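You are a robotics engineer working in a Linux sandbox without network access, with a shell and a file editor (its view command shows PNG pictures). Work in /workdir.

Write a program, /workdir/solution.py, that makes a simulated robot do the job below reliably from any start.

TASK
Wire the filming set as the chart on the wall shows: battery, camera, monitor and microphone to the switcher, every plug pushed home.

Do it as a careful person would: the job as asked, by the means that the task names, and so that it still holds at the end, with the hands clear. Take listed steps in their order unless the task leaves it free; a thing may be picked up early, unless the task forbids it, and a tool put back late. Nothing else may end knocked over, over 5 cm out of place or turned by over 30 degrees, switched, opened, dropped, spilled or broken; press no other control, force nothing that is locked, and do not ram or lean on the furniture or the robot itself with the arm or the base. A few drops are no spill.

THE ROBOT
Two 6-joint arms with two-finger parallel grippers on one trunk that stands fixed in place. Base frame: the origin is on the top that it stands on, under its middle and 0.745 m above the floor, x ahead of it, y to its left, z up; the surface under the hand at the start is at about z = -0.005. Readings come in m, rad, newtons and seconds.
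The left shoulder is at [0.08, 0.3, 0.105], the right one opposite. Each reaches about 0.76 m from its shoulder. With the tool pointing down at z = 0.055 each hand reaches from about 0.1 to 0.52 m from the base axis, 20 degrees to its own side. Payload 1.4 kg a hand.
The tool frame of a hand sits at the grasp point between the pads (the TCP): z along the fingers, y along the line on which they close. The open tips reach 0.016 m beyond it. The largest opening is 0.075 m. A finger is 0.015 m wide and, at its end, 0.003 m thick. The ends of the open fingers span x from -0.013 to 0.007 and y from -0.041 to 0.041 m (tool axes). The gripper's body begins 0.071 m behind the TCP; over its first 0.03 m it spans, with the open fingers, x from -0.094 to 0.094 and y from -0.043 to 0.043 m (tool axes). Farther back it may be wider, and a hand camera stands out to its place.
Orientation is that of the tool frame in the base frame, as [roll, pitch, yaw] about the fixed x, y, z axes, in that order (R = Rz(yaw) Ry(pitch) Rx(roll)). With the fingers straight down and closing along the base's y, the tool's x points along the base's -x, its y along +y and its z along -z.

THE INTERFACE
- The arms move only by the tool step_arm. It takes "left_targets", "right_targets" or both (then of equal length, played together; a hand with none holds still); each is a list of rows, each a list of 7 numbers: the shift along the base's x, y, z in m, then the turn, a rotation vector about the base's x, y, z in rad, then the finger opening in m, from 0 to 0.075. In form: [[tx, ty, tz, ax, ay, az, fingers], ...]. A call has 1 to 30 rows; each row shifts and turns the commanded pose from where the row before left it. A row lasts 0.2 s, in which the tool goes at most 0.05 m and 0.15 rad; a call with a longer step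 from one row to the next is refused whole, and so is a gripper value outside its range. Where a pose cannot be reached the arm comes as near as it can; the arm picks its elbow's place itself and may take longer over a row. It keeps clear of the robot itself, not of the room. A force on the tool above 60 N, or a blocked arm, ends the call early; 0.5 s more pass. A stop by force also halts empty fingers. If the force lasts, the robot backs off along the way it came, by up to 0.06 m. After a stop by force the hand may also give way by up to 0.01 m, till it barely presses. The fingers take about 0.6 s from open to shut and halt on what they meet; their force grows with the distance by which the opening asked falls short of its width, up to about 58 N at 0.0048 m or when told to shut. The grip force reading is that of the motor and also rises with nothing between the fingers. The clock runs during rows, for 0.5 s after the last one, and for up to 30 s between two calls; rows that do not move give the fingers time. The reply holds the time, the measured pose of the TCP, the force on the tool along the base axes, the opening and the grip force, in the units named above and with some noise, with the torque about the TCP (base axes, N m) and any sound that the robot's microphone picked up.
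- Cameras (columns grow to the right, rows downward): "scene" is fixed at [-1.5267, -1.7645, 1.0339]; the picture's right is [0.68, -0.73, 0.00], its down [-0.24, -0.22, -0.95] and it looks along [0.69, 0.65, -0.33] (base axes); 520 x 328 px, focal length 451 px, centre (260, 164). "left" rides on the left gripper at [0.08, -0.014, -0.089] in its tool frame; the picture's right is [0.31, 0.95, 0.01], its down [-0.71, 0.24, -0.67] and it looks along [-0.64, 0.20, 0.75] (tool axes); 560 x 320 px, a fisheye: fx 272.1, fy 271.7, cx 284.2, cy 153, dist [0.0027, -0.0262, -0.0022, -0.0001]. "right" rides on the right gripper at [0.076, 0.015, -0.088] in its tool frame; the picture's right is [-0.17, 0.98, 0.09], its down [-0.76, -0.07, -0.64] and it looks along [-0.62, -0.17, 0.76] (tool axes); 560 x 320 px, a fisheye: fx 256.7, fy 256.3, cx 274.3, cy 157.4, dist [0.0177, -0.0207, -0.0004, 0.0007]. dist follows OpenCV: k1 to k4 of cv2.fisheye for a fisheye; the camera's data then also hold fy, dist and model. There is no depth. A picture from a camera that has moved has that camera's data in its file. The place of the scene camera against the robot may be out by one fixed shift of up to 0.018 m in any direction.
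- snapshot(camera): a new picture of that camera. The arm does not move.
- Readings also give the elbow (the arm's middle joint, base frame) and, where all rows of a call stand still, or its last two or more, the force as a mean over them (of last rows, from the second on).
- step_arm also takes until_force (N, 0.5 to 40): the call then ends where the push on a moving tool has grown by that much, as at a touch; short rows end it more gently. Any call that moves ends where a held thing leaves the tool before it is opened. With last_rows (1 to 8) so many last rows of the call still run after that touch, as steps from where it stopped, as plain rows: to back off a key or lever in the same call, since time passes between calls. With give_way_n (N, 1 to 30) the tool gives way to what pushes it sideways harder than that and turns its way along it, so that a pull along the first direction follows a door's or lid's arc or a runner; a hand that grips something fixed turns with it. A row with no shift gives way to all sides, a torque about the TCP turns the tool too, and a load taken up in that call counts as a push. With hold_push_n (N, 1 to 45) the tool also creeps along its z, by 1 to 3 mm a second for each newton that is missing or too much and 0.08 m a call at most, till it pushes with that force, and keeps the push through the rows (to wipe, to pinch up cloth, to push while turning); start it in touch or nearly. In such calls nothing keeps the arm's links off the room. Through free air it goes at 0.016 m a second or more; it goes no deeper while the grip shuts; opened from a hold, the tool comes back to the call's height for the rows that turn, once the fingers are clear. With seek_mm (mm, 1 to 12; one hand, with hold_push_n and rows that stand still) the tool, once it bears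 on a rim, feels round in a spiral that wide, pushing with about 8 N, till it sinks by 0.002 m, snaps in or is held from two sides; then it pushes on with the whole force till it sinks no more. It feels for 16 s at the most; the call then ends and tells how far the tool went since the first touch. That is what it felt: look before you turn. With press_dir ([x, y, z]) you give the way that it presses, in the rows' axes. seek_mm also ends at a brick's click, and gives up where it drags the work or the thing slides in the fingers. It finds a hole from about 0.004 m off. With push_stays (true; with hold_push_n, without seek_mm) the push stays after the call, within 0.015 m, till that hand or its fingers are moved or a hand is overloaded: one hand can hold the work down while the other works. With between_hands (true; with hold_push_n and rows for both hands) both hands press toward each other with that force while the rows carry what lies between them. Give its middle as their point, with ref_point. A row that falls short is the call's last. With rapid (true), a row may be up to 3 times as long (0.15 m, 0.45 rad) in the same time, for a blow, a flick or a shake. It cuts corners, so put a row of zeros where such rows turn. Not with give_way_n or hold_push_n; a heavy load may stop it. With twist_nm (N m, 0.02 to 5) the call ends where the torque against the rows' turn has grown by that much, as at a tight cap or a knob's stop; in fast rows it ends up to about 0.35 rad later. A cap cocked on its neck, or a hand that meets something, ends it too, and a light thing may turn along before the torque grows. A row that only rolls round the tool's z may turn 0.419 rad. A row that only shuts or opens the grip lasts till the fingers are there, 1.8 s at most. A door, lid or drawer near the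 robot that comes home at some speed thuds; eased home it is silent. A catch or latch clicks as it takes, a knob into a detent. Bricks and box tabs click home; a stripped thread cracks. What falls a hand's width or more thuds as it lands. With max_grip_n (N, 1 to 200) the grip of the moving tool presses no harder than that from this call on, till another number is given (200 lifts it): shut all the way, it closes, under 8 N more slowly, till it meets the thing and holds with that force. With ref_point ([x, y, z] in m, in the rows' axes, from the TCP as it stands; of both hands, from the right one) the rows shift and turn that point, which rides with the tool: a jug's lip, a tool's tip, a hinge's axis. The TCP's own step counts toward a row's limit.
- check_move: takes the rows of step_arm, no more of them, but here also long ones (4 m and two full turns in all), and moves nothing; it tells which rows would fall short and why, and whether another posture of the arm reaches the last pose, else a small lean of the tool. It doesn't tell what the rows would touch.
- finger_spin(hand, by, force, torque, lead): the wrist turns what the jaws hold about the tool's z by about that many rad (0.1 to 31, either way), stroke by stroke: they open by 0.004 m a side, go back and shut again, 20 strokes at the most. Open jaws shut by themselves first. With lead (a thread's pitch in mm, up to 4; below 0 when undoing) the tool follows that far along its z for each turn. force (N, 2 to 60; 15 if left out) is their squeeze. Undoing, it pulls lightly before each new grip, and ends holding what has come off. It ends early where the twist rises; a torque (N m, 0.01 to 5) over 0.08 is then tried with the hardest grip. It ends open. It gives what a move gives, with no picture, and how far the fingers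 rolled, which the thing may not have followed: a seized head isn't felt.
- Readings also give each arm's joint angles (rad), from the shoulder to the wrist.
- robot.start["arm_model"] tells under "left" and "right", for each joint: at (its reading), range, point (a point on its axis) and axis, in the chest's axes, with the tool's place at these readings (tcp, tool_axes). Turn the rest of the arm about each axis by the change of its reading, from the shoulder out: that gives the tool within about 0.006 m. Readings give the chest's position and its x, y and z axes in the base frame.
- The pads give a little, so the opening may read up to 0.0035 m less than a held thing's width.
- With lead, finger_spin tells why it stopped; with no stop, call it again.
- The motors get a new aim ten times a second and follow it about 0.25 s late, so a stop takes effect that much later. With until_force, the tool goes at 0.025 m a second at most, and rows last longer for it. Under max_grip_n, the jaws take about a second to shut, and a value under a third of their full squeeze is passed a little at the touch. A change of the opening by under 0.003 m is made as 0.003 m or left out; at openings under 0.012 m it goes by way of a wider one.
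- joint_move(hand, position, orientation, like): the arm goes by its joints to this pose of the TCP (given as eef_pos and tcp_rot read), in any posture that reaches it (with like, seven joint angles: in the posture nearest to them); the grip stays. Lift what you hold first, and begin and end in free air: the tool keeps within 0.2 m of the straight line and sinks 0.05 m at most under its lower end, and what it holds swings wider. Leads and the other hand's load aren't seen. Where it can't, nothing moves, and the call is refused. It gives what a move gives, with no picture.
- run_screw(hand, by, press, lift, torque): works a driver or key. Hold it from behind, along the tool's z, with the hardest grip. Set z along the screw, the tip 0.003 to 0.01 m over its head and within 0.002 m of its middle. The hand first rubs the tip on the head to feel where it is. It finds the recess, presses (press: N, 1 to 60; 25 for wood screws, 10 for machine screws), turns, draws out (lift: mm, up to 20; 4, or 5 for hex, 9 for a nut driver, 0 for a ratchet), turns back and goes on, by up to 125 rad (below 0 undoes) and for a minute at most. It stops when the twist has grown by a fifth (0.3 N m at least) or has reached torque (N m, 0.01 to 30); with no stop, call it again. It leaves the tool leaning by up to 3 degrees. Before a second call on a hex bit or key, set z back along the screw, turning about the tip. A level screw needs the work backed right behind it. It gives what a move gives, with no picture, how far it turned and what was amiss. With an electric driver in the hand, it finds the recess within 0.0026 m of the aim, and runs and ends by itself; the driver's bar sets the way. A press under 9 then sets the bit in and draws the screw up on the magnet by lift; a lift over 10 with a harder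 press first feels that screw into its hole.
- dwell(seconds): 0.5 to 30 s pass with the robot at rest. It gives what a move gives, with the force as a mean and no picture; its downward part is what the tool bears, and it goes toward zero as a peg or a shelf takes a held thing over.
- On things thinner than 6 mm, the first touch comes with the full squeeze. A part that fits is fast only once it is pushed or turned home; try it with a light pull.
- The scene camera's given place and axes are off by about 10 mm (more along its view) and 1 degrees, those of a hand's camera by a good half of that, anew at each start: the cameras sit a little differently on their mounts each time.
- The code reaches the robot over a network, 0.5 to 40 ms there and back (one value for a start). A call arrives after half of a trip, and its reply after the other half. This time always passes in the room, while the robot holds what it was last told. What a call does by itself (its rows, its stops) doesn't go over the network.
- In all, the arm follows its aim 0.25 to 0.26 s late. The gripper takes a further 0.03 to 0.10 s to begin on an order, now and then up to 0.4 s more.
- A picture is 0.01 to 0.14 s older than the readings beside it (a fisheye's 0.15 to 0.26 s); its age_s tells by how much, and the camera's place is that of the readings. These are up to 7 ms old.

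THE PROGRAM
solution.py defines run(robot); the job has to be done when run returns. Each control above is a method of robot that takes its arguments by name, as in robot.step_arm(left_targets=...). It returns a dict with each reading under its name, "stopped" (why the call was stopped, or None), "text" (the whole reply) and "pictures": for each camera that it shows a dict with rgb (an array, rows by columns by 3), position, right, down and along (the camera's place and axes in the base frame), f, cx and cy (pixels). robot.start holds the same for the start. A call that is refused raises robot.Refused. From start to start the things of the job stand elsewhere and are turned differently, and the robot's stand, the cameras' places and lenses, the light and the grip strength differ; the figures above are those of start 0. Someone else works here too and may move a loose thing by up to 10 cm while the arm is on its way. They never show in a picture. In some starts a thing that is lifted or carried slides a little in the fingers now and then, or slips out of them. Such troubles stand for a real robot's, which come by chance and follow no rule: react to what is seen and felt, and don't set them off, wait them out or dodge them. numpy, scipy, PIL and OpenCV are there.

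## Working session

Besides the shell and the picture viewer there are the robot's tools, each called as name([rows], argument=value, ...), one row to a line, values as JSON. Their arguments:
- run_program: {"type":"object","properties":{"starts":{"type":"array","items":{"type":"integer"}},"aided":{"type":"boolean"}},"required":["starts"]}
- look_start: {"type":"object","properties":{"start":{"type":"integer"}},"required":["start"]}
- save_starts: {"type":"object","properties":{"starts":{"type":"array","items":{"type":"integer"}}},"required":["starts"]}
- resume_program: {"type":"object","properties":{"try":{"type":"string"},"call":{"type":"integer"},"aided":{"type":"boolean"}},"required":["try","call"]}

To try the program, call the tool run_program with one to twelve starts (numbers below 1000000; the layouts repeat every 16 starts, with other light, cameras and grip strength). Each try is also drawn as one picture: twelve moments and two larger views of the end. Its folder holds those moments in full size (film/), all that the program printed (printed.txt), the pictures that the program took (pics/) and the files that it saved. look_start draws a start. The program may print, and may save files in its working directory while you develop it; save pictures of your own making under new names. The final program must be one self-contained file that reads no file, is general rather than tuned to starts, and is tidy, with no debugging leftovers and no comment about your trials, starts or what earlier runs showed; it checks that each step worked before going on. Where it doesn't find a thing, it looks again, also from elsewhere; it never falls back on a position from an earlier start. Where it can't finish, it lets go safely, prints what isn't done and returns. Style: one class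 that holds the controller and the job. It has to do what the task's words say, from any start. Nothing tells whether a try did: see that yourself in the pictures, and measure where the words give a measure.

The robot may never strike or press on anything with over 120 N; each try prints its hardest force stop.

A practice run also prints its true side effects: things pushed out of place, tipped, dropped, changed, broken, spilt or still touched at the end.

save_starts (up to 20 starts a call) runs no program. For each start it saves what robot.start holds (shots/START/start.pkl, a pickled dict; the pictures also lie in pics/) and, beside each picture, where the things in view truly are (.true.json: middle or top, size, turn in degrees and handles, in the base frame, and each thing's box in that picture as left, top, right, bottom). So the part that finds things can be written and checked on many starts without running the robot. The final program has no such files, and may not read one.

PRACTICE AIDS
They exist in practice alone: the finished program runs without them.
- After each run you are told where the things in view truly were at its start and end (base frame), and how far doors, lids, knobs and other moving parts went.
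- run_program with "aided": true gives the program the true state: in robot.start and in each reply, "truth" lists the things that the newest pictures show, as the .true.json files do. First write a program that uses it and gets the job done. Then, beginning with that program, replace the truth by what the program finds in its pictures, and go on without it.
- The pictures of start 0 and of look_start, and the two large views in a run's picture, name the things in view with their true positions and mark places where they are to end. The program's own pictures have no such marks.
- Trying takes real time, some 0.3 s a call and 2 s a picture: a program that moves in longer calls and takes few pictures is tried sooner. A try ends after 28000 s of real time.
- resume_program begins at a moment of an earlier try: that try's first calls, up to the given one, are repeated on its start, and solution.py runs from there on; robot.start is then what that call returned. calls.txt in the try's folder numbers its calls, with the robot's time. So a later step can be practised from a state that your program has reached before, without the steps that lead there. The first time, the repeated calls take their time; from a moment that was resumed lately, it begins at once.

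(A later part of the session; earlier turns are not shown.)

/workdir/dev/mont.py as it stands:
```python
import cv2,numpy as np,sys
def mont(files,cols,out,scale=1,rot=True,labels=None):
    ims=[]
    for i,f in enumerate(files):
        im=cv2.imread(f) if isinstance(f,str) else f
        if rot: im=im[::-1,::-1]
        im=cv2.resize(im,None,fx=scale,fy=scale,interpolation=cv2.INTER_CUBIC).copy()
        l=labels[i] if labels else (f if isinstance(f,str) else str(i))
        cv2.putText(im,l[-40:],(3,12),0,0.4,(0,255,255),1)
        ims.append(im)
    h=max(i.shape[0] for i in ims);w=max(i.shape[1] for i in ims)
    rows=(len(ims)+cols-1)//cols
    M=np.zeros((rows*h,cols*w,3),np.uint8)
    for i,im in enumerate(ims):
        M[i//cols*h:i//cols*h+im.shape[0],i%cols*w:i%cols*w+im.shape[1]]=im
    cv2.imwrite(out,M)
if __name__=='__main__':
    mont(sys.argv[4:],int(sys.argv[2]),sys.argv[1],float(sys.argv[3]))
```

View /workdir/view/a.png

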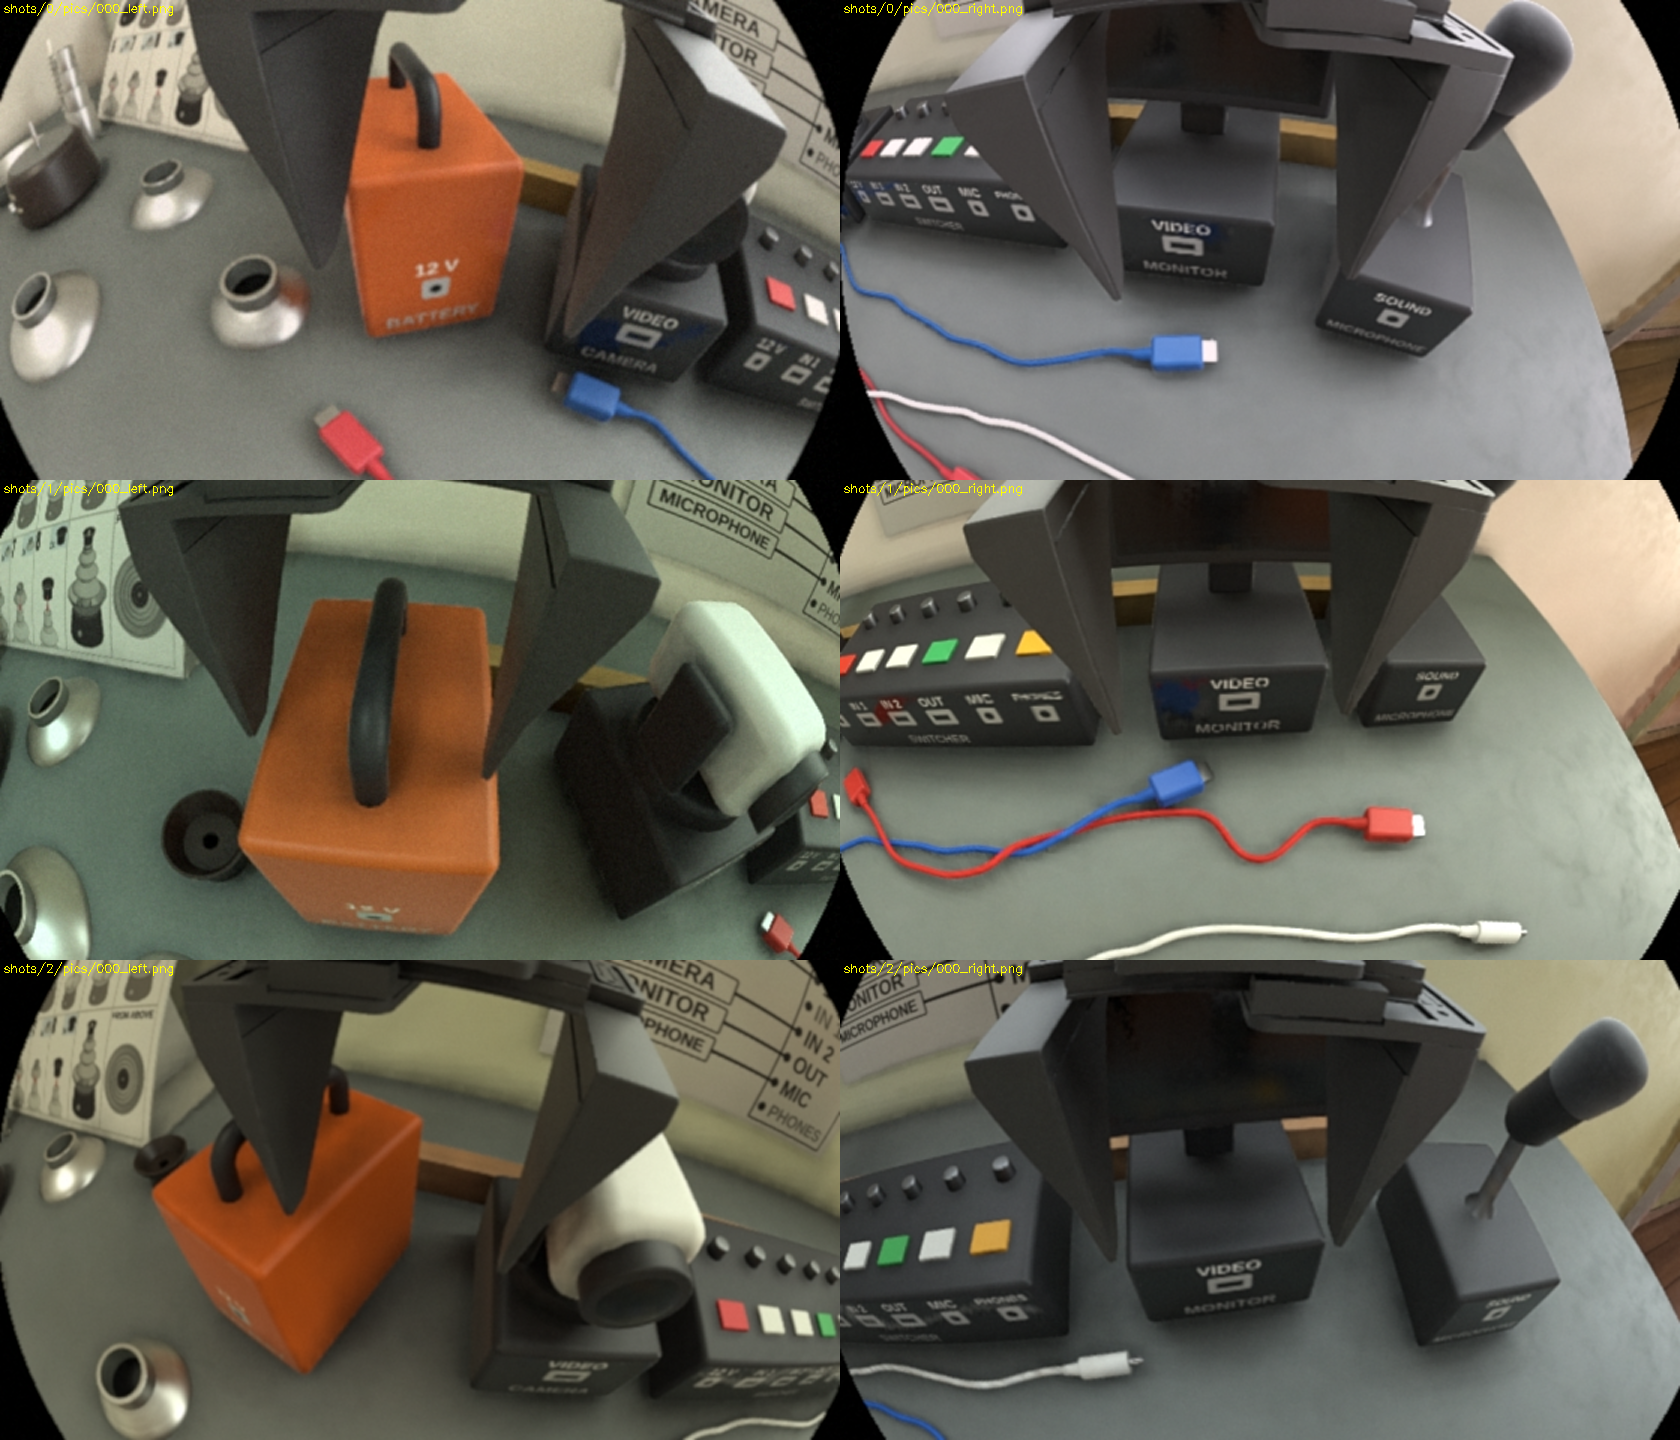

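```bash
cd /workdir; python3 dev/mont.py view/a.png 4 0.9 shots/{3,4,5,6,7,8,9,10,11,12,13,14,15}/pics/000_{left,right}.png; python3 - <<'E'
import pickle
for s in range(16):
    d=pickle.load(open(f'/workdir/shots/{s}/start.pkl','rb'))
    import numpy as np
    from scipy.spatial.transform import Rotation as R
    o=f"{s} "
    for h in('left','right'):
        Rt=R.from_euler('xyz',d[h+'_tcp_rot']).as_matrix();p=np.array(d[h+'_eef_pos']);c=d['pictures'][h]
        o+=f"{p} cam {np.round(Rt.T@(c['position']-p),3)} al {np.round(Rt.T@c['along'],2)} r {np.round(Rt.T@c['right'],2)} f {c['f']} {c['rgb'].shape[:2]}| "
    print(o, d['pictures']['scene']['position'])
E
```

```text
0 [0.3977 0.2984 0.1319] cam [ 0.079 -0.013 -0.091] al [-0.64  0.2   0.74] r [0.31 0.95 0.01] f 272.1 (320, 560)| [ 0.301  -0.2423  0.1305] cam [ 0.076  0.015 -0.089] al [-0.62 -0.17  0.76] r [-0.17  0.98  0.09] f 256.7 (320, 560)|  [-1.5267 -1.7645  1.0339]
1 [0.3993 0.2976 0.1311] cam [ 0.08  -0.022 -0.091] al [-0.64  0.07  0.77] r [0.17 0.98 0.05] f 291.2 (320, 560)| [ 0.3068 -0.2977  0.1307] cam [ 0.086  0.013 -0.094] al [-0.61 -0.2   0.77] r [-0.19  0.98  0.1 ] f 270.8 (320, 560)|  [0.1472 0.0153 1.0262]
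2 [0.398  0.298  0.1355] cam [ 0.083 -0.017 -0.094] al [-0.67  0.1   0.74] r [0.24 0.97 0.09] f 269.1 (320, 560)| [ 0.3884 -0.219   0.1308] cam [ 0.081  0.013 -0.092] al [-0.67 -0.18  0.72] r [-0.16  0.98  0.1 ] f 281.7 (320, 560)|  [ 0.2583 -0.8367  0.3596]
3 [0.3897 0.2194 0.1308] cam [ 0.079 -0.013 -0.093] al [-0.61  0.13  0.78] r [ 0.17  0.98 -0.04] f 265.8 (320, 560)| [ 0.3874 -0.2196  0.1309] cam [ 0.076  0.021 -0.089] al [-0.68 -0.17  0.71] r [-0.27  0.96 -0.02] f 271.6 (320, 560)|  [0.1183 0.8392 0.3617]
4 [0.3979 0.2975 0.1287] cam [ 0.076 -0.013 -0.094] al [-0.68  0.17  0.71] r [ 0.22  0.97 -0.02] f 274.8 (320, 560)| [ 0.3068 -0.2979  0.1306] cam [ 0.075  0.019 -0.088] al [-0.65 -0.18  0.74] r [-0.24  0.97  0.03] f 281.0 (320, 560)|  [-0.4795 -1.2939  0.6425]
5 [0.3882 0.2197 0.1313] cam [ 0.084 -0.018 -0.093] al [-0.62  0.11  0.78] r [0.26 0.96 0.08] f 264.3 (320, 560)| [ 0.3986 -0.2979  0.1309] cam [ 0.081  0.015 -0.089] al [-0.59 -0.09  0.81] r [-0.17  0.99 -0.01] f 257.4 (320, 560)|  [-0.0417  0.8258  0.4235]
6 [0.398  0.2978 0.1338] cam [ 0.077 -0.011 -0.092] al [-0.65  0.19  0.74] r [ 0.2   0.98 -0.08] f 248.6 (320, 560)| [ 0.307  -0.2981  0.1305] cam [ 0.083  0.012 -0.091] al [-0.62 -0.11  0.78] r [-0.12  0.99  0.04] f 250.2 (320, 560)|  [0.2822 0.8807 0.4045]
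7 [0.3994 0.2972 0.1329] cam [ 0.08  -0.015 -0.093] al [-0.61  0.14  0.78] r [0.23 0.97 0.01] f 263.2 (320, 560)| [ 0.3972 -0.2983  0.1318] cam [ 0.08   0.02  -0.088] al [-0.62 -0.16  0.76] r [-0.15  0.98  0.09] f 255.5 (320, 560)|  [-0.0072 -0.892   0.3355]
8 [0.3071 0.2981 0.1309] cam [ 0.082 -0.015 -0.093] al [-0.66  0.2   0.72] r [ 0.23  0.97 -0.05] f 281.4 (320, 560)| [ 0.3079 -0.2978  0.1304] cam [ 0.08   0.015 -0.092] al [-0.64 -0.14  0.75] r [-0.16  0.99  0.04] f 266.9 (320, 560)|  [-0.0151  0.019   0.9693]
9 [0.3987 0.2973 0.1288] cam [ 0.082 -0.021 -0.093] al [-0.62  0.14  0.77] r [ 0.17  0.99 -0.05] f 264.2 (320, 560)| [ 0.2989 -0.2421  0.1306] cam [ 0.081  0.018 -0.088] al [-0.67 -0.11  0.74] r [-0.19  0.98 -0.03] f 279.5 (320, 560)|  [0.0334 0.103  0.9902]
10 [0.3971 0.2977 0.1321] cam [ 0.085 -0.016 -0.093] al [-0.63  0.11  0.77] r [0.18 0.98 0.  ] f 272.7 (320, 560)| [ 0.307  -0.2978  0.1307] cam [ 0.082  0.013 -0.092] al [-0.68 -0.19  0.7 ] r [-0.29  0.96 -0.02] f 267.4 (320, 560)|  [0.2857 0.8375 0.3722]
11 [0.3984 0.2977 0.1305] cam [ 0.077 -0.019 -0.091] al [-0.61  0.07  0.79] r [ 0.09  1.   -0.02] f 277.6 (320, 560)| [ 0.3085 -0.2981  0.1298] cam [ 0.078  0.013 -0.09 ] al [-0.69 -0.14  0.71] r [-0.25  0.97 -0.05] f 263.5 (320, 560)|  [-0.1861 -1.0707  0.5621]
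12 [0.3063 0.2981 0.1388] cam [ 0.077 -0.01  -0.09 ] al [-0.71  0.09  0.7 ] r [0.19 0.98 0.07] f 261.5 (320, 560)| [ 0.3981 -0.2978  0.1309] cam [ 0.084  0.012 -0.094] al [-0.67 -0.21  0.72] r [-0.26  0.97  0.04] f 246.6 (320, 560)|  [ 0.1412 -1.0875  0.6138]
13 [0.398  0.2975 0.1309] cam [ 0.085 -0.015 -0.095] al [-0.67  0.1   0.73] r [ 0.1   0.99 -0.04] f 260.2 (320, 560)| [ 0.3083 -0.298   0.1305] cam [ 0.075  0.019 -0.091] al [-0.68 -0.15  0.72] r [-0.27  0.96 -0.06] f 288.6 (320, 560)|  [0.1417 1.0964 0.6149]
14 [0.3054 0.2979 0.1321] cam [ 0.08  -0.01  -0.092] al [-0.69  0.12  0.72] r [0.2  0.98 0.03] f 268.3 (320, 560)| [ 0.3875 -0.2197  0.1318] cam [ 0.077  0.021 -0.09 ] al [-0.69 -0.19  0.69] r [-0.21  0.98  0.05] f 260.2 (320, 560)|  [ 0.2152 -0.8031  0.5075]
15 [0.3982 0.2985 0.1306] cam [ 0.077 -0.02  -0.094] al [-0.66  0.11  0.75] r [0.24 0.97 0.07] f 268.9 (320, 560)| [ 0.3884 -0.2194  0.1309] cam [ 0.074  0.017 -0.089] al [-0.69 -0.12  0.71] r [-0.21  0.98 -0.04] f 274.8 (320, 560)|  [-0.1797 -1.4873  0.5504]
```

View /workdir/view/a.png

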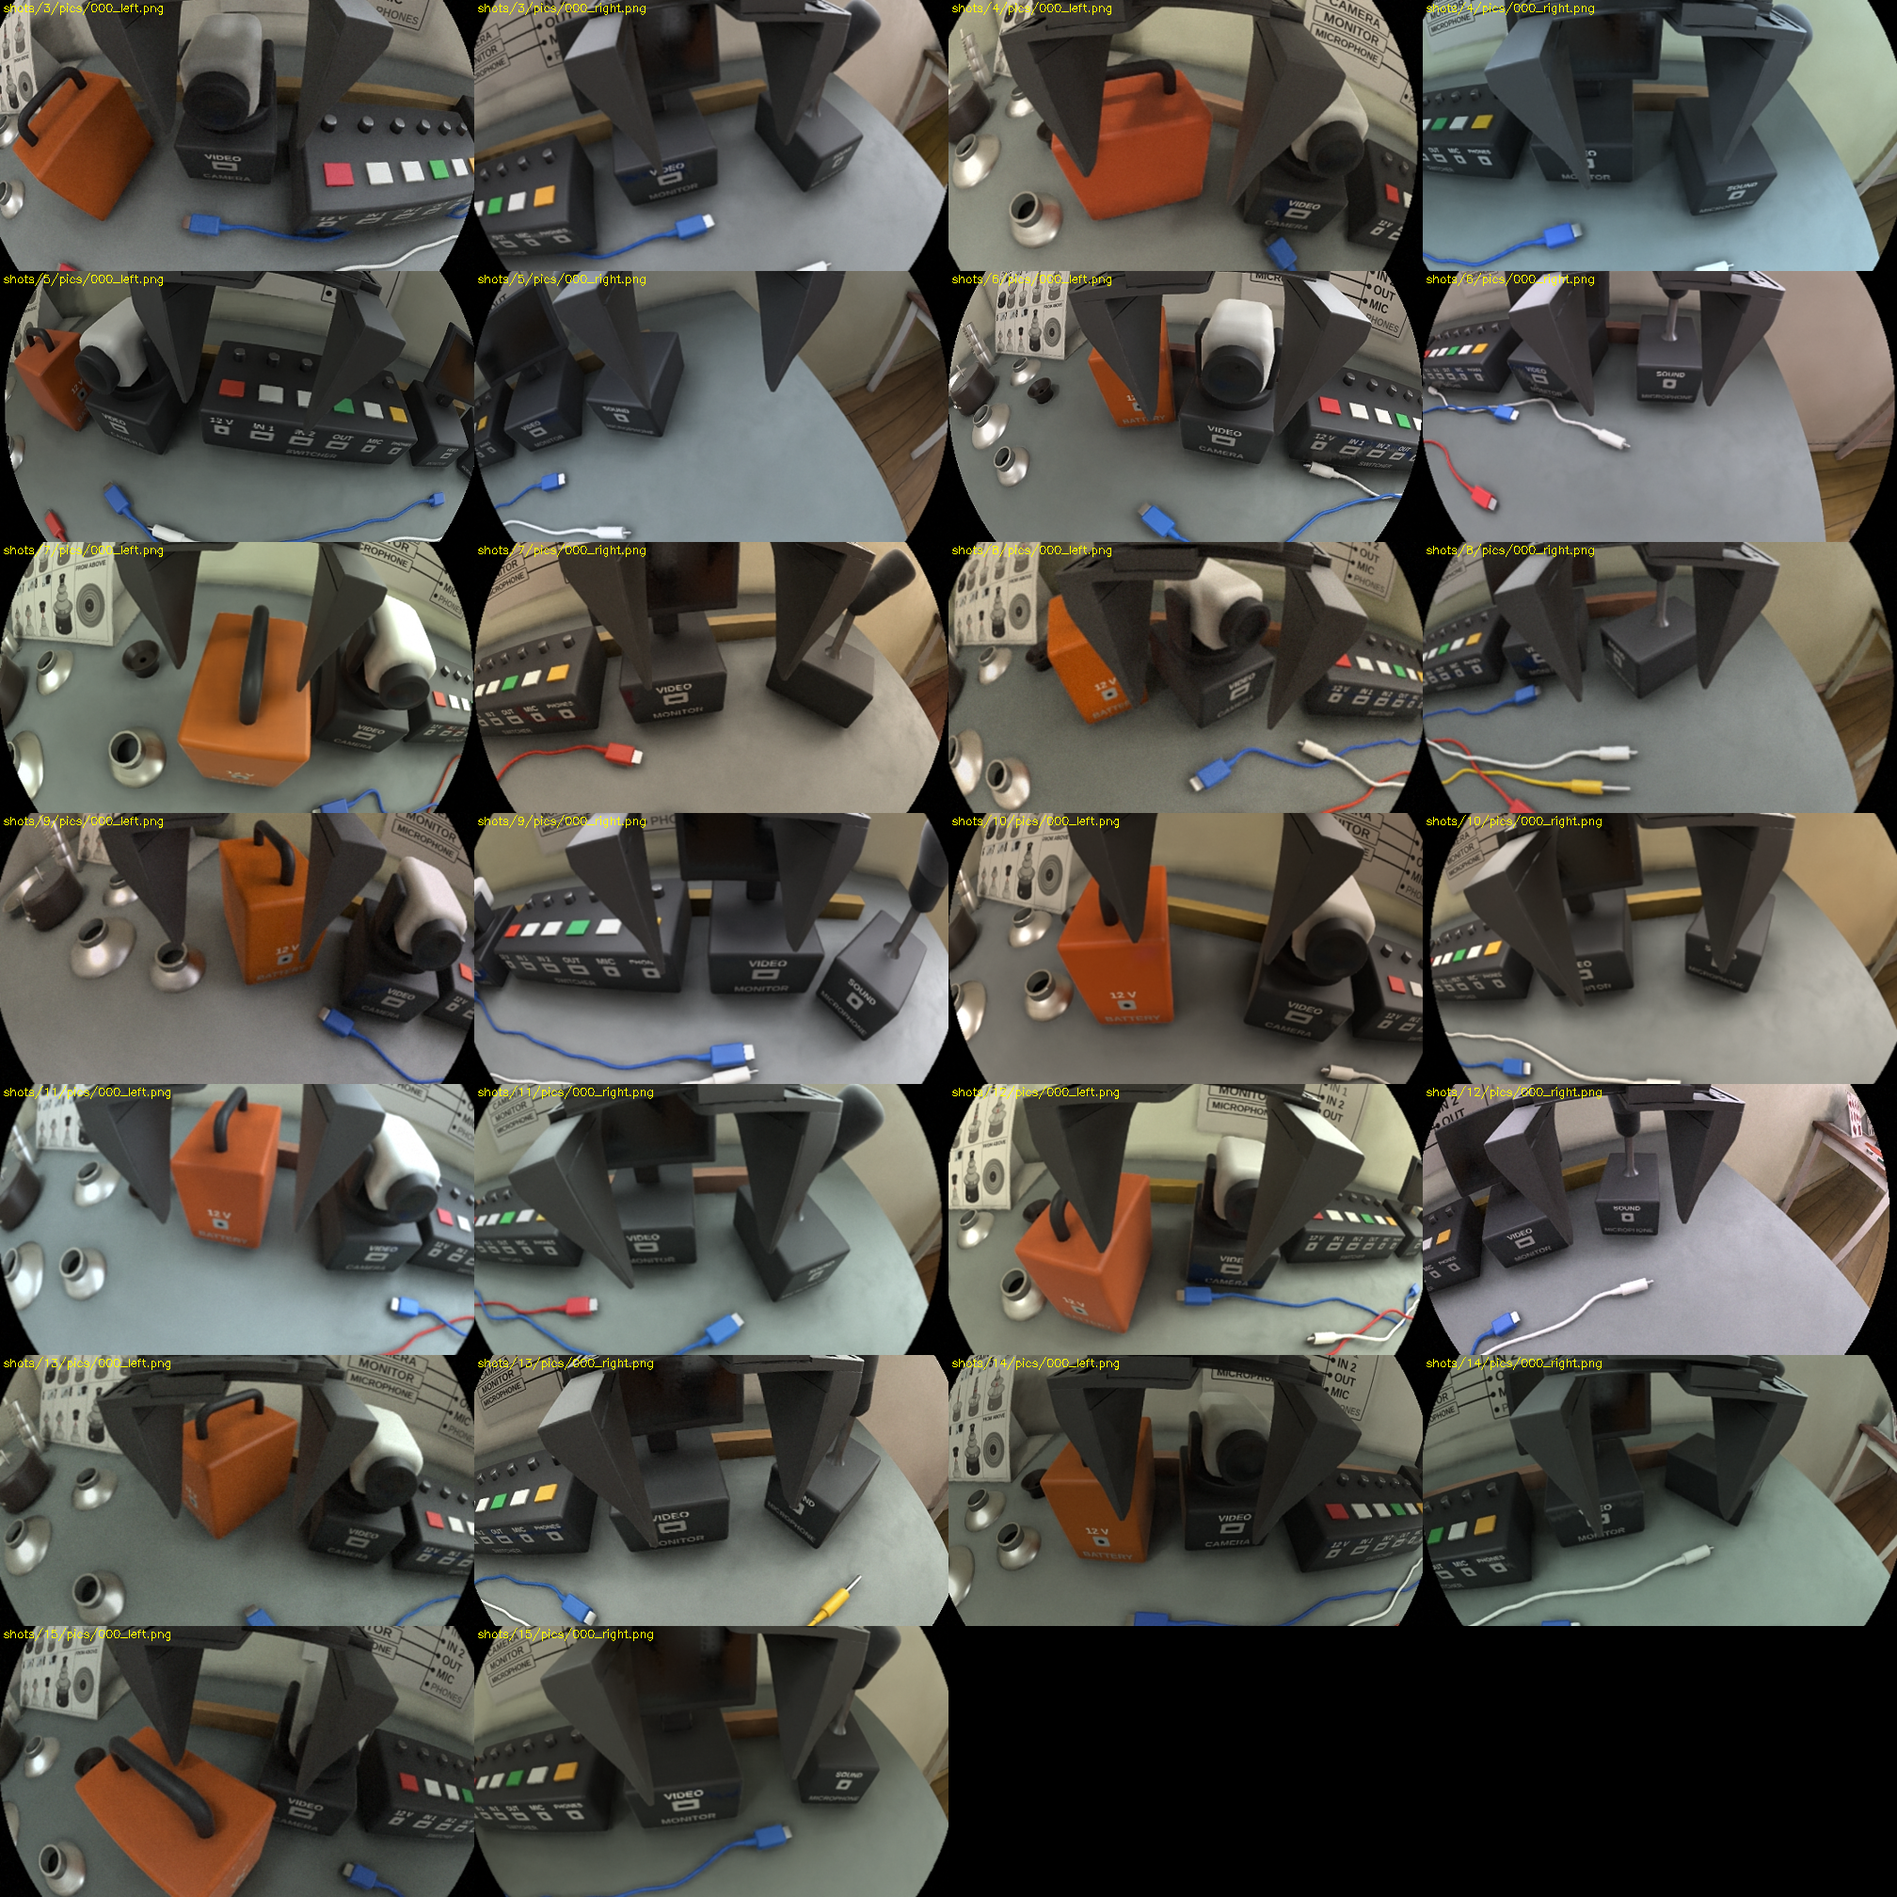

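```bash
cd /workdir; python3 - <<'E'
import sys; sys.path.insert(0,'dev')
from mont import *
mont([f'shots/{s}/pics/000_scene.png' for s in range(1,16)],3,'view/a.png',1.0,rot=False)
E
```

```text
(no output)
```

View /workdir/view/a.png

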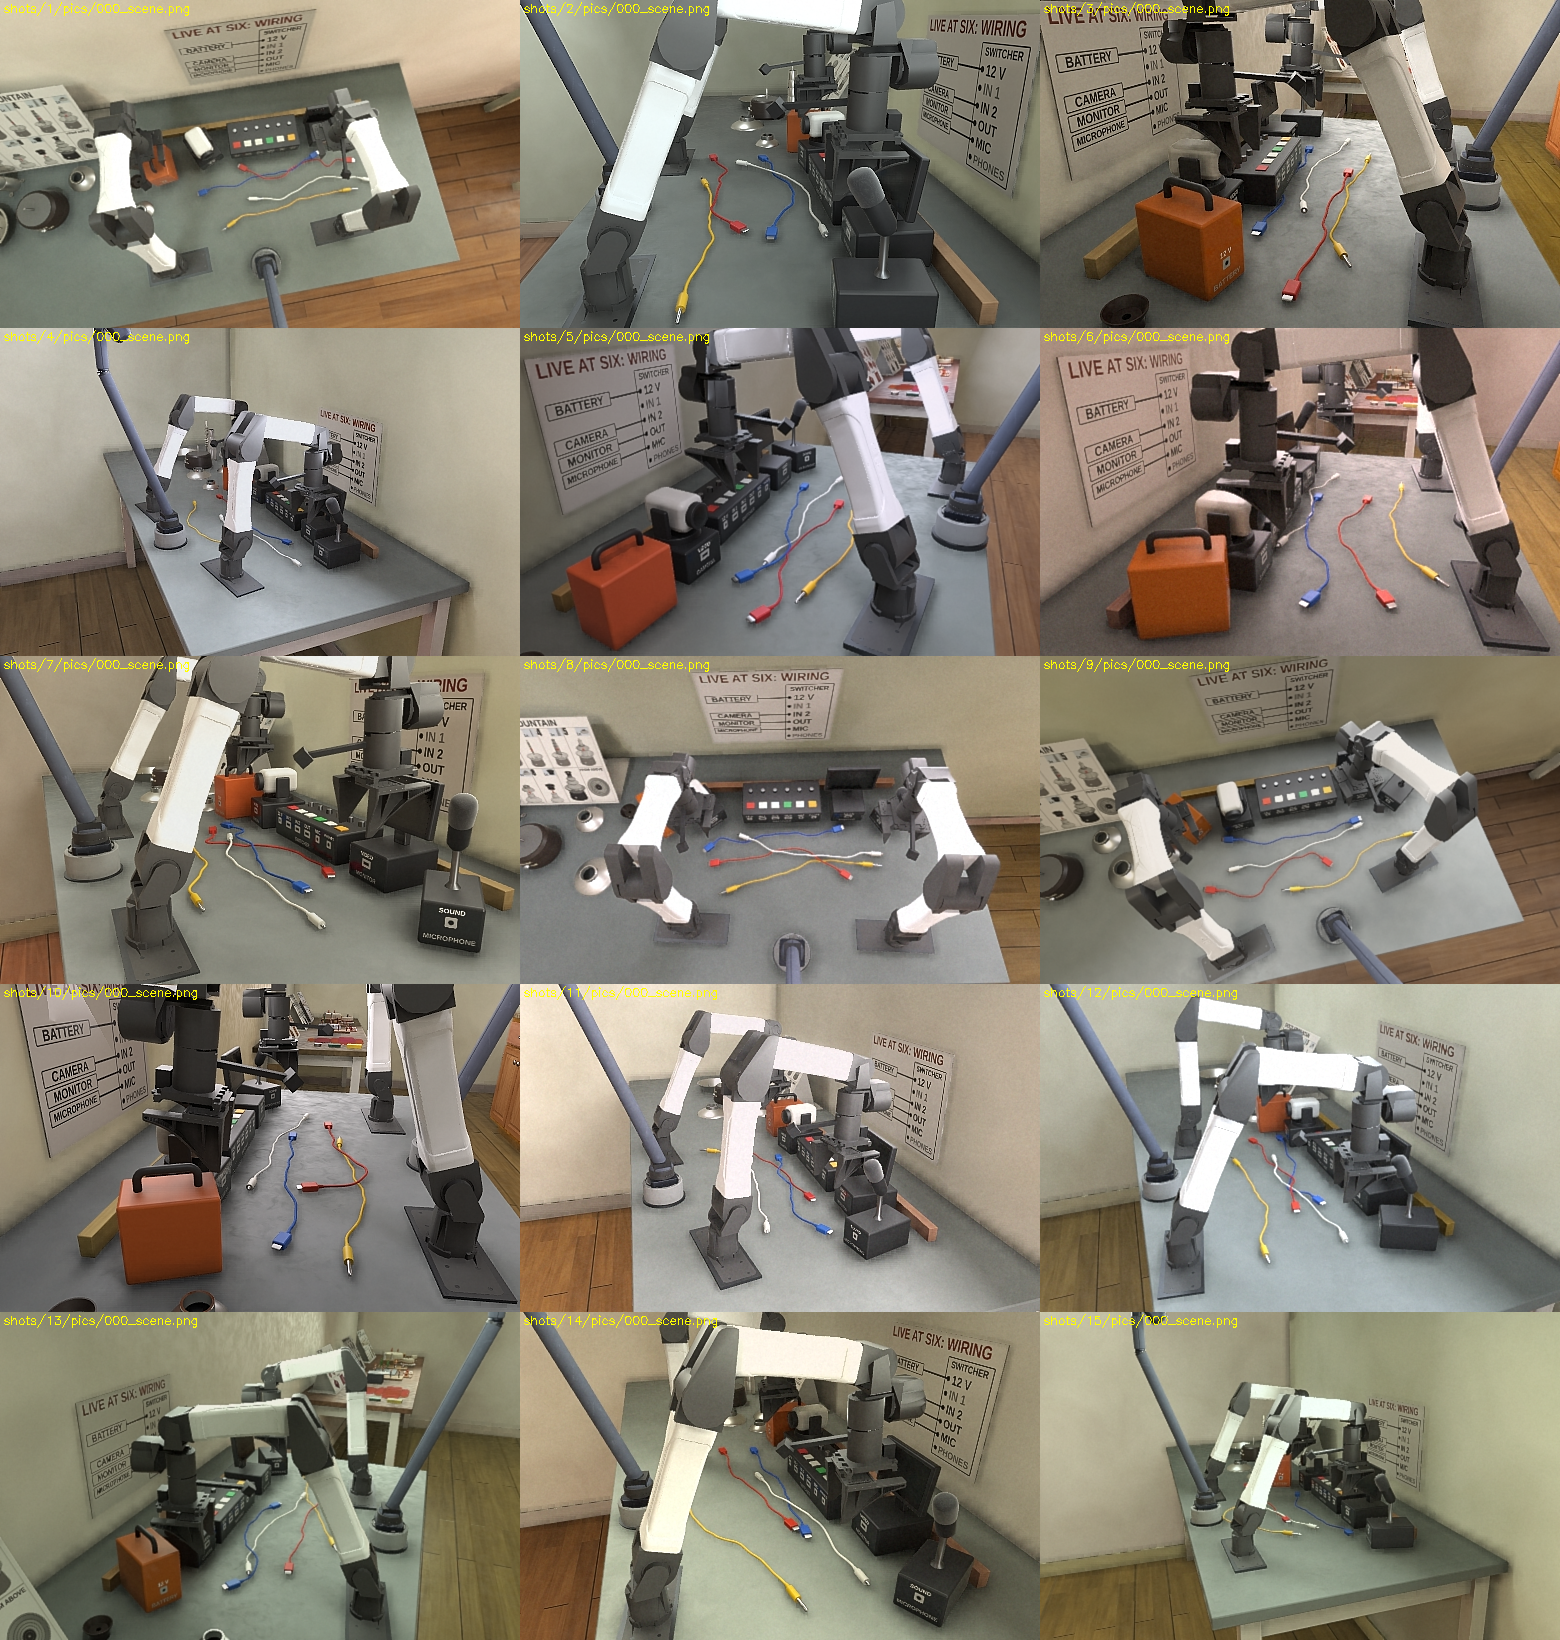

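```bash
cd /workdir; python3 -c "import torch" ; python3 -c "import mujoco"; which gcc g++ cc; python3 --version; fc-list 2>/dev/null | head -5; python3 -c "import matplotlib; print(matplotlib.__version__)"
cat > dev/base.py <<'E'
import time, pickle, os
import numpy as np, cv2
from scipy.spatial.transform import Rotation as Rot

def tool_rot(yaw, tilt, roll=0.0):
    """yaw: heading of -x tool; tilt: fingers lean forward."""
    return Rot.from_euler('z', yaw).as_matrix() @ Rot.from_euler('x', roll).as_matrix() @ Rot.from_euler('y', -tilt).as_matrix() @ np.diag([-1., 1, -1])

class Base:
    def __init__(s, robot):
        s.r = robot; s.o = robot.start; s.n = 0; s.log = []
        s.cmd = {h: [s.pos(h), s.rot(h)] for h in ('left', 'right')}
        s.grip = {h: s.o[h + '_opening'] for h in ('left', 'right')}
        s.truth = s.o.get('truth')
    def pos(s, h): return np.array(s.o[h + '_eef_pos'])
    def rot(s, h): return Rot.from_euler('xyz', s.o[h + '_tcp_rot']).as_matrix()
    def call(s, **k):
        t = time.time()
        s.o = s.r.step_arm(**k)
        if s.o.get('truth'): s.truth = s.o['truth']
        if s.o['stopped']: print('STOP', s.o['stopped'])
        s.dt = time.time() - t
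        return s.o
    def go(s, h, p=None, R=None, g=None, step=0.03, still=0, **k):
        p0, R0 = s.cmd[h]
        p = p0 if p is None else np.array(p, float); R = R0 if R is None else R
        if g is not None: s.grip[h] = g
        w = Rot.from_matrix(R @ R0.T).as_rotvec()
        n = max(1, int(np.ceil(max(np.linalg.norm(p - p0) / step, np.linalg.norm(w) / 0.12))))
        rows = [[*((p - p0) / n), *(w / n), s.grip[h]]] * n + [[0] * 6 + [s.grip[h]]] * still
        for i in range(0, len(rows), 30):
            s.call(**{h + '_targets': [list(map(float, r)) for r in rows[i:i + 30]]}, **k)
        s.cmd[h] = [p, R]
        return s.o
    def snap(s, h, tag=''):
        t = time.time()
        o = s.r.snapshot(camera=h)
        pic = dict(o['pictures'][h]); pic['rgb'] = np.array(pic['rgb'])
        if o.get('truth'): s.truth = o['truth']
        rec = dict(tag=tag, hand=h, pic=pic, truth=o.get('truth'), o={k: v for k, v in s.o.items() if k not in ('pictures', 'truth')}, so={k: v for k, v in o.items() if k not in ('pictures', 'truth')})
        pickle.dump(rec, open(f's{s.n:03d}.pkl', 'wb'))
        print('snap', s.n, h, tag, 'wall %.2f' % (time.time() - t))
        s.n += 1
        return pic
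    def say(s, h, tag=''):
        e = Rot.from_matrix(s.rot(h) @ s.cmd[h][1].T).as_rotvec()
        print(tag, 't', s.o['t'], 'pos', s.pos(h), 'err mm', np.round((s.pos(h) - s.cmd[h][0]) * 1e3, 1), 'deg', np.round(np.degrees(e), 1), 'F', s.o[h + '_wrist_force'], 'open', s.o[h + '_opening'], s.o[h + '_grasp_force'], 'wall %.2f' % s.dt)
E
cat > dev/e1.py <<'E'
def run(robot):
    b = Base(robot)
    print(b.truth)
    d = np.radians
    for h, sg in (('left', 1), ('right', -1)):
        b.go(h, [0.28, sg * 0.27, 0.2], tool_rot(0, 0)); b.say(h)
        print(b.o.keys(), b.o['pictures'].keys()); print(b.o['text'])
        b.go(h, still=2); b.say(h)
        b.snap(h, 'a')
        b.go(h, [0.28, sg * 0.12, 0.16], tool_rot(d(-sg * 10), d(15))); b.say(h)
        b.snap(h, 'b')
        b.go(h, [0.33, sg * 0.05, 0.05], tool_rot(0, d(30))); b.say(h)
        b.go(h, still=2); b.say(h)
        b.snap(h, 'c')
        b.go(h, g=0.02, still=3); b.say(h)
        b.snap(h, 'd')
        b.go(h, [0.22, sg * 0.15, 0.16], tool_rot(0, d(-35)), g=0.075); b.say(h)
        b.snap(h, 'e')
        b.go(h, [0.25, sg * 0.3, 0.2], tool_rot(0, 0)); b.say(h)
    o = robot.snapshot(camera='scene'); print(o.keys(), o['text'])
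E
cat dev/base.py dev/e1.py > solution.py
```

```text
Python 3.13.15
Traceback (most recent call last):
  File "<string>", line 1, in <module>
    import torch
ModuleNotFoundError: No module named 'torch'
which: no gcc in (/usr/local/sbin:/usr/local/bin:/usr/sbin:/usr/bin:/sbin:/bin)
which: no g++ in (/usr/local/sbin:/usr/local/bin:/usr/sbin:/usr/bin:/sbin:/bin)
which: no cc in (/usr/local/sbin:/usr/local/bin:/usr/sbin:/usr/bin:/sbin:/bin)
Traceback (most recent call last):
  File "<string>", line 1, in <module>
    import matplotlib; print(matplotlib.__version__)
    ^^^^^^^^^^^^^^^^^
ModuleNotFoundError: No module named 'matplotlib'
```

run_program(starts=[8], aided=true)

```text
start 8: the program crashed; ended at 0 s after 1 calls; force stops 0; side effects: none; picture: runs/002_start8/film.png
truly, at the start (base frame, m): yellow lead middle [0.248, -0.018, -0.003]; yellow plug middle [0.173, 0.2, 0.001], turned 24.0 degrees; yellow plug middle [0.272, -0.245, 0.001], turned 176.0 degrees; red lead middle [0.289, 0.04, -0.002]; red plug middle [0.259, 0.255, 0.0], turned 12.0 degrees; red plug middle [0.237, -0.162, 0.001], turned 149.0 degrees; white lead middle [0.305, -0.046, 0.0]; white plug middle [0.352, 0.168, 0.001], turned -20.0 degrees; white plug middle [0.309, -0.265, 0.001], turned 178.0 degrees; blue lead middle [0.359, 0.075, -0.003]; blue plug middle [0.313, 0.28, 0.0], turned 44.0 degrees; blue plug middle [0.391, -0.142, 0.0], turned -162.0 degrees; camera middle [0.439, 0.31, 0.07], turned -48.0 degrees; microphone middle [0.443, -0.328, 0.102], turned -147.0 degrees; battery middle [0.412, 0.442, 0.071], turned -52.0 degrees; monitor middle [0.487, -0.171, 0.094], turned -86.0 degrees
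truly, at the end (base frame, m): yellow lead middle [0.248, -0.018, -0.003]; yellow plug middle [0.173, 0.2, 0.001], turned 24.0 degrees; yellow plug middle [0.272, -0.245, 0.001], turned 176.0 degrees; red lead middle [0.289, 0.04, -0.002]; red plug middle [0.259, 0.255, 0.0], turned 12.0 degrees; red plug middle [0.237, -0.162, 0.001], turned 149.0 degrees; white lead middle [0.305, -0.046, 0.0]; white plug middle [0.352, 0.168, 0.001], turned -20.0 degrees; white plug middle [0.309, -0.265, 0.001], turned 178.0 degrees; blue lead middle [0.359, 0.075, -0.003]; blue plug middle [0.313, 0.28, 0.0], turned 44.0 degrees; blue plug middle [0.391, -0.142, 0.0], turned -162.0 degrees; camera middle [0.439, 0.31, 0.07], turned -48.0 degrees; microphone middle [0.443, -0.328, 0.102], turned -147.0 degrees; battery middle [0.412, 0.442, 0.071], turned -52.0 degrees; monitor middle [0.487, -0.171, 0.094], turned -86.0 degrees
0.013, 0.051], 'yaw': 149.0, 'tilt': 88, 'foot_top_z': [-0.006, 0.008]}, {'name': 'white lead', 'centre': [0.305, -0.046, 0.0], 'corners': [[0.31, -0.241, 0.001], [0.31, -0.241, 0.001], [0.344, 0.145, 0.001], [0.344, 0.145, 0.001]], 'top_z': 0.004}, {'name': 'white plug', 'centre': [0.352, 0.168, 0.001], 'size': [0.014, 0.014, 0.052], 'yaw': -20.0, 'tilt': 89, 'foot_top_z': [-0.007, 0.009]}, {'name': 'white plug', 'centre': [0.309, -0.265, 0.001], 'size': [0.014, 0.014, 0.052], 'yaw': 178.0, 'tilt': 90, 'foot_top_z': [-0.007, 0.009]}, {'name': 'blue lead', 'centre': [0.359, 0.075, -0.003], 'corners': [[0.329, 0.263, 0.0], [0.384, -0.12, 0.0], [0.384, -0.12, 0.0], [0.338, 0.257, -0.001]], 'top_z': 0.0}, {'name': 'blue plug', 'centre': [0.313, 0.28, 0.0], 'size': [0.02, 0.013, 0.051], 'yaw': 44.0, 'tilt': 90, 'foot_top_z': [-0.006, 0.007]}, {'name': 'blue plug',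 'centre': [0.391, -0.142, 0.0], 'size': [0.02, 0.013, 0.051], 'yaw': -162.0, 'tilt': 90, 'foot_top_z': [-0.006, 0.007]}, {'name': 'camera', 'centre': [0.439, 0.31, 0.07], 'size': [0.097, 0.126, 0.151], 'yaw': -48.0, 'tilt': 0, 'foot_top_z': [-0.006, 0.145]}, {'name': 'microphone', 'centre': [0.443, -0.328, 0.102], 'size': [0.082, 0.126, 0.216], 'yaw': -147.0, 'tilt': 0, 'foot_top_z': [-0.006, 0.21]}, {'name': 'battery', 'centre': [0.412, 0.442, 0.071], 'size': [0.082, 0.126, 0.153], 'yaw': -52.0, 'tilt': 0, 'foot_top_z': [-0.006, 0.147]}, {'name': 'monitor', 'centre': [0.487, -0.171, 0.094], 'size': [0.16, 0.126, 0.2], 'yaw': -86.0, 'tilt': 0, 'foot_top_z': [-0.006, 0.194]}]
Traceback (most recent call last):
  File "solution.py", line 53, in run
    b.go(h, [0.28, sg * 0.27, 0.2], tool_rot(0, 0)); b.say(h)
    ~~~~^^^^^^^^^^^^^^^^^^^^^^^^^^^^^^^^^^^^^^^^^^^
  File "solution.py", line 32, in go
    s.call(**{h + '_targets': [list(map(float, r)) for r in rows[i:i + 30]]}, **k)
    ~~~~~~^^^^^^^^^^^^^^^^^^^^^^^^^^^^^^^^^^^^^^^^^^^^^^^^^^^^^^^^^^^^^^^^^^^^^^^^
  File "solution.py", line 19, in call
    s.o = s.r.step_arm(**k)
          ~~~~~~~~~~~~^^^^^
Refused: 0.0751 is not a number from 0 to 0.075
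```

```bash
cd /workdir; sed -i "s/s.grip = {h: s.o\[h + '_opening'\] for/s.grip = {h: min(0.075, s.o[h + '_opening']) for/" dev/base.py; sed -i '/print(b.truth)/d' dev/e1.py; cat dev/base.py dev/e1.py > solution.py
```

```text
(no output)
```

run_program(starts=[8], aided=true)

```text
start 8: the program ran to its end; ended at 25 s after 27 calls; force stops 0; side effects: none; picture: runs/003_start8/film.png
truly, at the start (base frame, m): yellow lead middle [0.248, -0.018, -0.003]; yellow plug middle [0.173, 0.2, 0.001], turned 24.0 degrees; yellow plug middle [0.272, -0.245, 0.001], turned 176.0 degrees; red lead middle [0.289, 0.04, -0.002]; red plug middle [0.259, 0.255, 0.0], turned 12.0 degrees; red plug middle [0.237, -0.162, 0.001], turned 149.0 degrees; white lead middle [0.305, -0.046, 0.0]; white plug middle [0.352, 0.168, 0.001], turned -20.0 degrees; white plug middle [0.309, -0.265, 0.001], turned 178.0 degrees; blue lead middle [0.359, 0.075, -0.003]; blue plug middle [0.313, 0.28, 0.0], turned 44.0 degrees; blue plug middle [0.391, -0.142, 0.0], turned -162.0 degrees; camera middle [0.439, 0.31, 0.07], turned -48.0 degrees; microphone middle [0.443, -0.328, 0.102], turned -147.0 degrees; battery middle [0.412, 0.442, 0.071], turned -52.0 degrees; monitor middle [0.487, -0.171, 0.094], turned -86.0 degrees
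truly, at the end (base frame, m): yellow lead middle [0.248, -0.018, -0.003]; yellow plug middle [0.173, 0.2, 0.001], turned 24.0 degrees; yellow plug middle [0.272, -0.245, 0.001], turned 176.0 degrees; red lead middle [0.289, 0.04, -0.002]; red plug middle [0.259, 0.255, 0.0], turned 12.0 degrees; red plug middle [0.237, -0.162, 0.001], turned 149.0 degrees; white lead middle [0.305, -0.046, 0.0]; white plug middle [0.352, 0.168, 0.001], turned -20.0 degrees; white plug middle [0.309, -0.265, 0.001], turned 178.0 degrees; blue lead middle [0.359, 0.075, -0.003]; blue plug middle [0.313, 0.28, 0.0], turned 44.0 degrees; blue plug middle [0.391, -0.142, 0.0], turned -162.0 degrees; camera middle [0.439, 0.31, 0.07], turned -48.0 degrees; microphone middle [0.443, -0.328, 0.102], turned -147.0 degrees; battery middle [0.412, 0.442, 0.071], turned -52.0 degrees; monitor middle [0.487, -0.171, 0.094], turned -86.0 degrees
, 't', 'left_eef_pos', 'left_tcp_rot', 'left_wrist_force', 'left_torque', 'left_opening', 'left_grasp_force', 'left_joint angles', 'left_elbow', 'right_eef_pos', 'right_tcp_rot', 'right_wrist_force', 'right_torque', 'right_opening', 'right_grasp_force', 'right_joint angles', 'right_elbow', 'right hand out of reach, approached as far as the arm can', "right joints allow a turn about the tool's z of", 'chest position', 'chest axes', 'truth', 'pictures']) dict_keys([])
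t: 13.5
left_eef_pos: [0.2833, 0.2854, 0.1568]
left_tcp_rot: [3.14, 0.246, -3.138]
left_wrist_force: [0.2, -0.3, 0.9]
left_torque: [0.01, 0.04, 0.02]
left_opening: 0.0748
left_grasp_force: 0.2
left_joint angles: [0.066, -0.234, 0.0, 1.892, 1.239, 1.588, 0.066]
left_elbow: [0.019, 0.303, 0.3619]
right_eef_pos: [0.2874, -0.2784, 0.1791]
right_tcp_rot: [3.138, 0.003, 3.14]
right_wrist_force: [-0.5, 0.1, -0.6]
right_torque: [-0.04, 0.03, -0.01]
right_opening: 0.0751
right_grasp_force: 0.1
right_joint angles: [0.077, 0.016, 0.0, 1.592, 1.529, 1.567, 0.079]
right_elbow: [0.0841, -0.298, 0.3688]
right hand out of reach, approached as far as the arm can: row 3 (row 3: joint 4 at its end (1 is at the shoulder); short by 0.024 m and 0.0 rad)
right joints allow a turn about the tool's z of: [1.396, -1.571]
chest position: [-0.0, 0.0001, 0.1051]
chest axes: [[1.0, 0.0, 0.0], [0.0, 1.0, 0.0], [0.0, 0.0, 1.0]]
 t 14.6 pos [ 0.2874 -0.2784  0.1791] err mm [  7.4  -8.4 -20.9] deg [ 0.2 -0.2 -0.1] F [0.5, 0.3, -0.7] open 0.0751 0.0 wall 0.52
snap 5 right a wall 0.47
 t 16.4 pos [ 0.2846 -0.128   0.1391] err mm [  4.6  -8.  -20.9] deg [ 0.1  0.1 -0.2] F [0.6, 0.2, -0.3] open 0.0751 0.0 wall 0.88
snap 6 right b wall 0.48
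 t 17.9 pos [ 0.3385 -0.06    0.0275] err mm [  8.5 -10.  -22.5] deg [-0.  -0.1  0. ] F [0.2, -1.1, 1.7] open 0.0751 0.0 wall 0.78
 t 19.1 pos [ 0.3383 -0.0601  0.0272] err mm [  8.3 -10.1 -22.8] deg [-0.  -0.1  0. ] F [-0.8, -0.7, 0.1] open 0.0751 0.1 wall 0.54
snap 7 right c wall 0.49
 t 20.8 pos [ 0.3386 -0.0603  0.0271] err mm [  8.6 -10.3 -22.9] deg [-0.  -0.1 -0.1] F [0.1, -0.7, -0.5] open 0.0203 0.2 wall 0.79
snap 8 right d wall 0.47
 t 23.1 pos [ 0.2492 -0.1378  0.1128] err mm [ 29.2  12.2 -47.2] deg [  0.1 -13.9   0. ] F [-0.4, -0.5, -0.9] open 0.0751 0.0 wall 1.12
snap 9 right e wall 0.53
 t 24.9 pos [ 0.2772 -0.2876  0.1547] err mm [ 27.2  12.4 -45.3] deg [  0.2 -13.3  -0.2] F [1.3, -0.7, 0.5] open 0.0751 0.0 wall 0.97
dict_keys(['stopped', 'text', 'taken', 'truth', 'pictures']) taken
```

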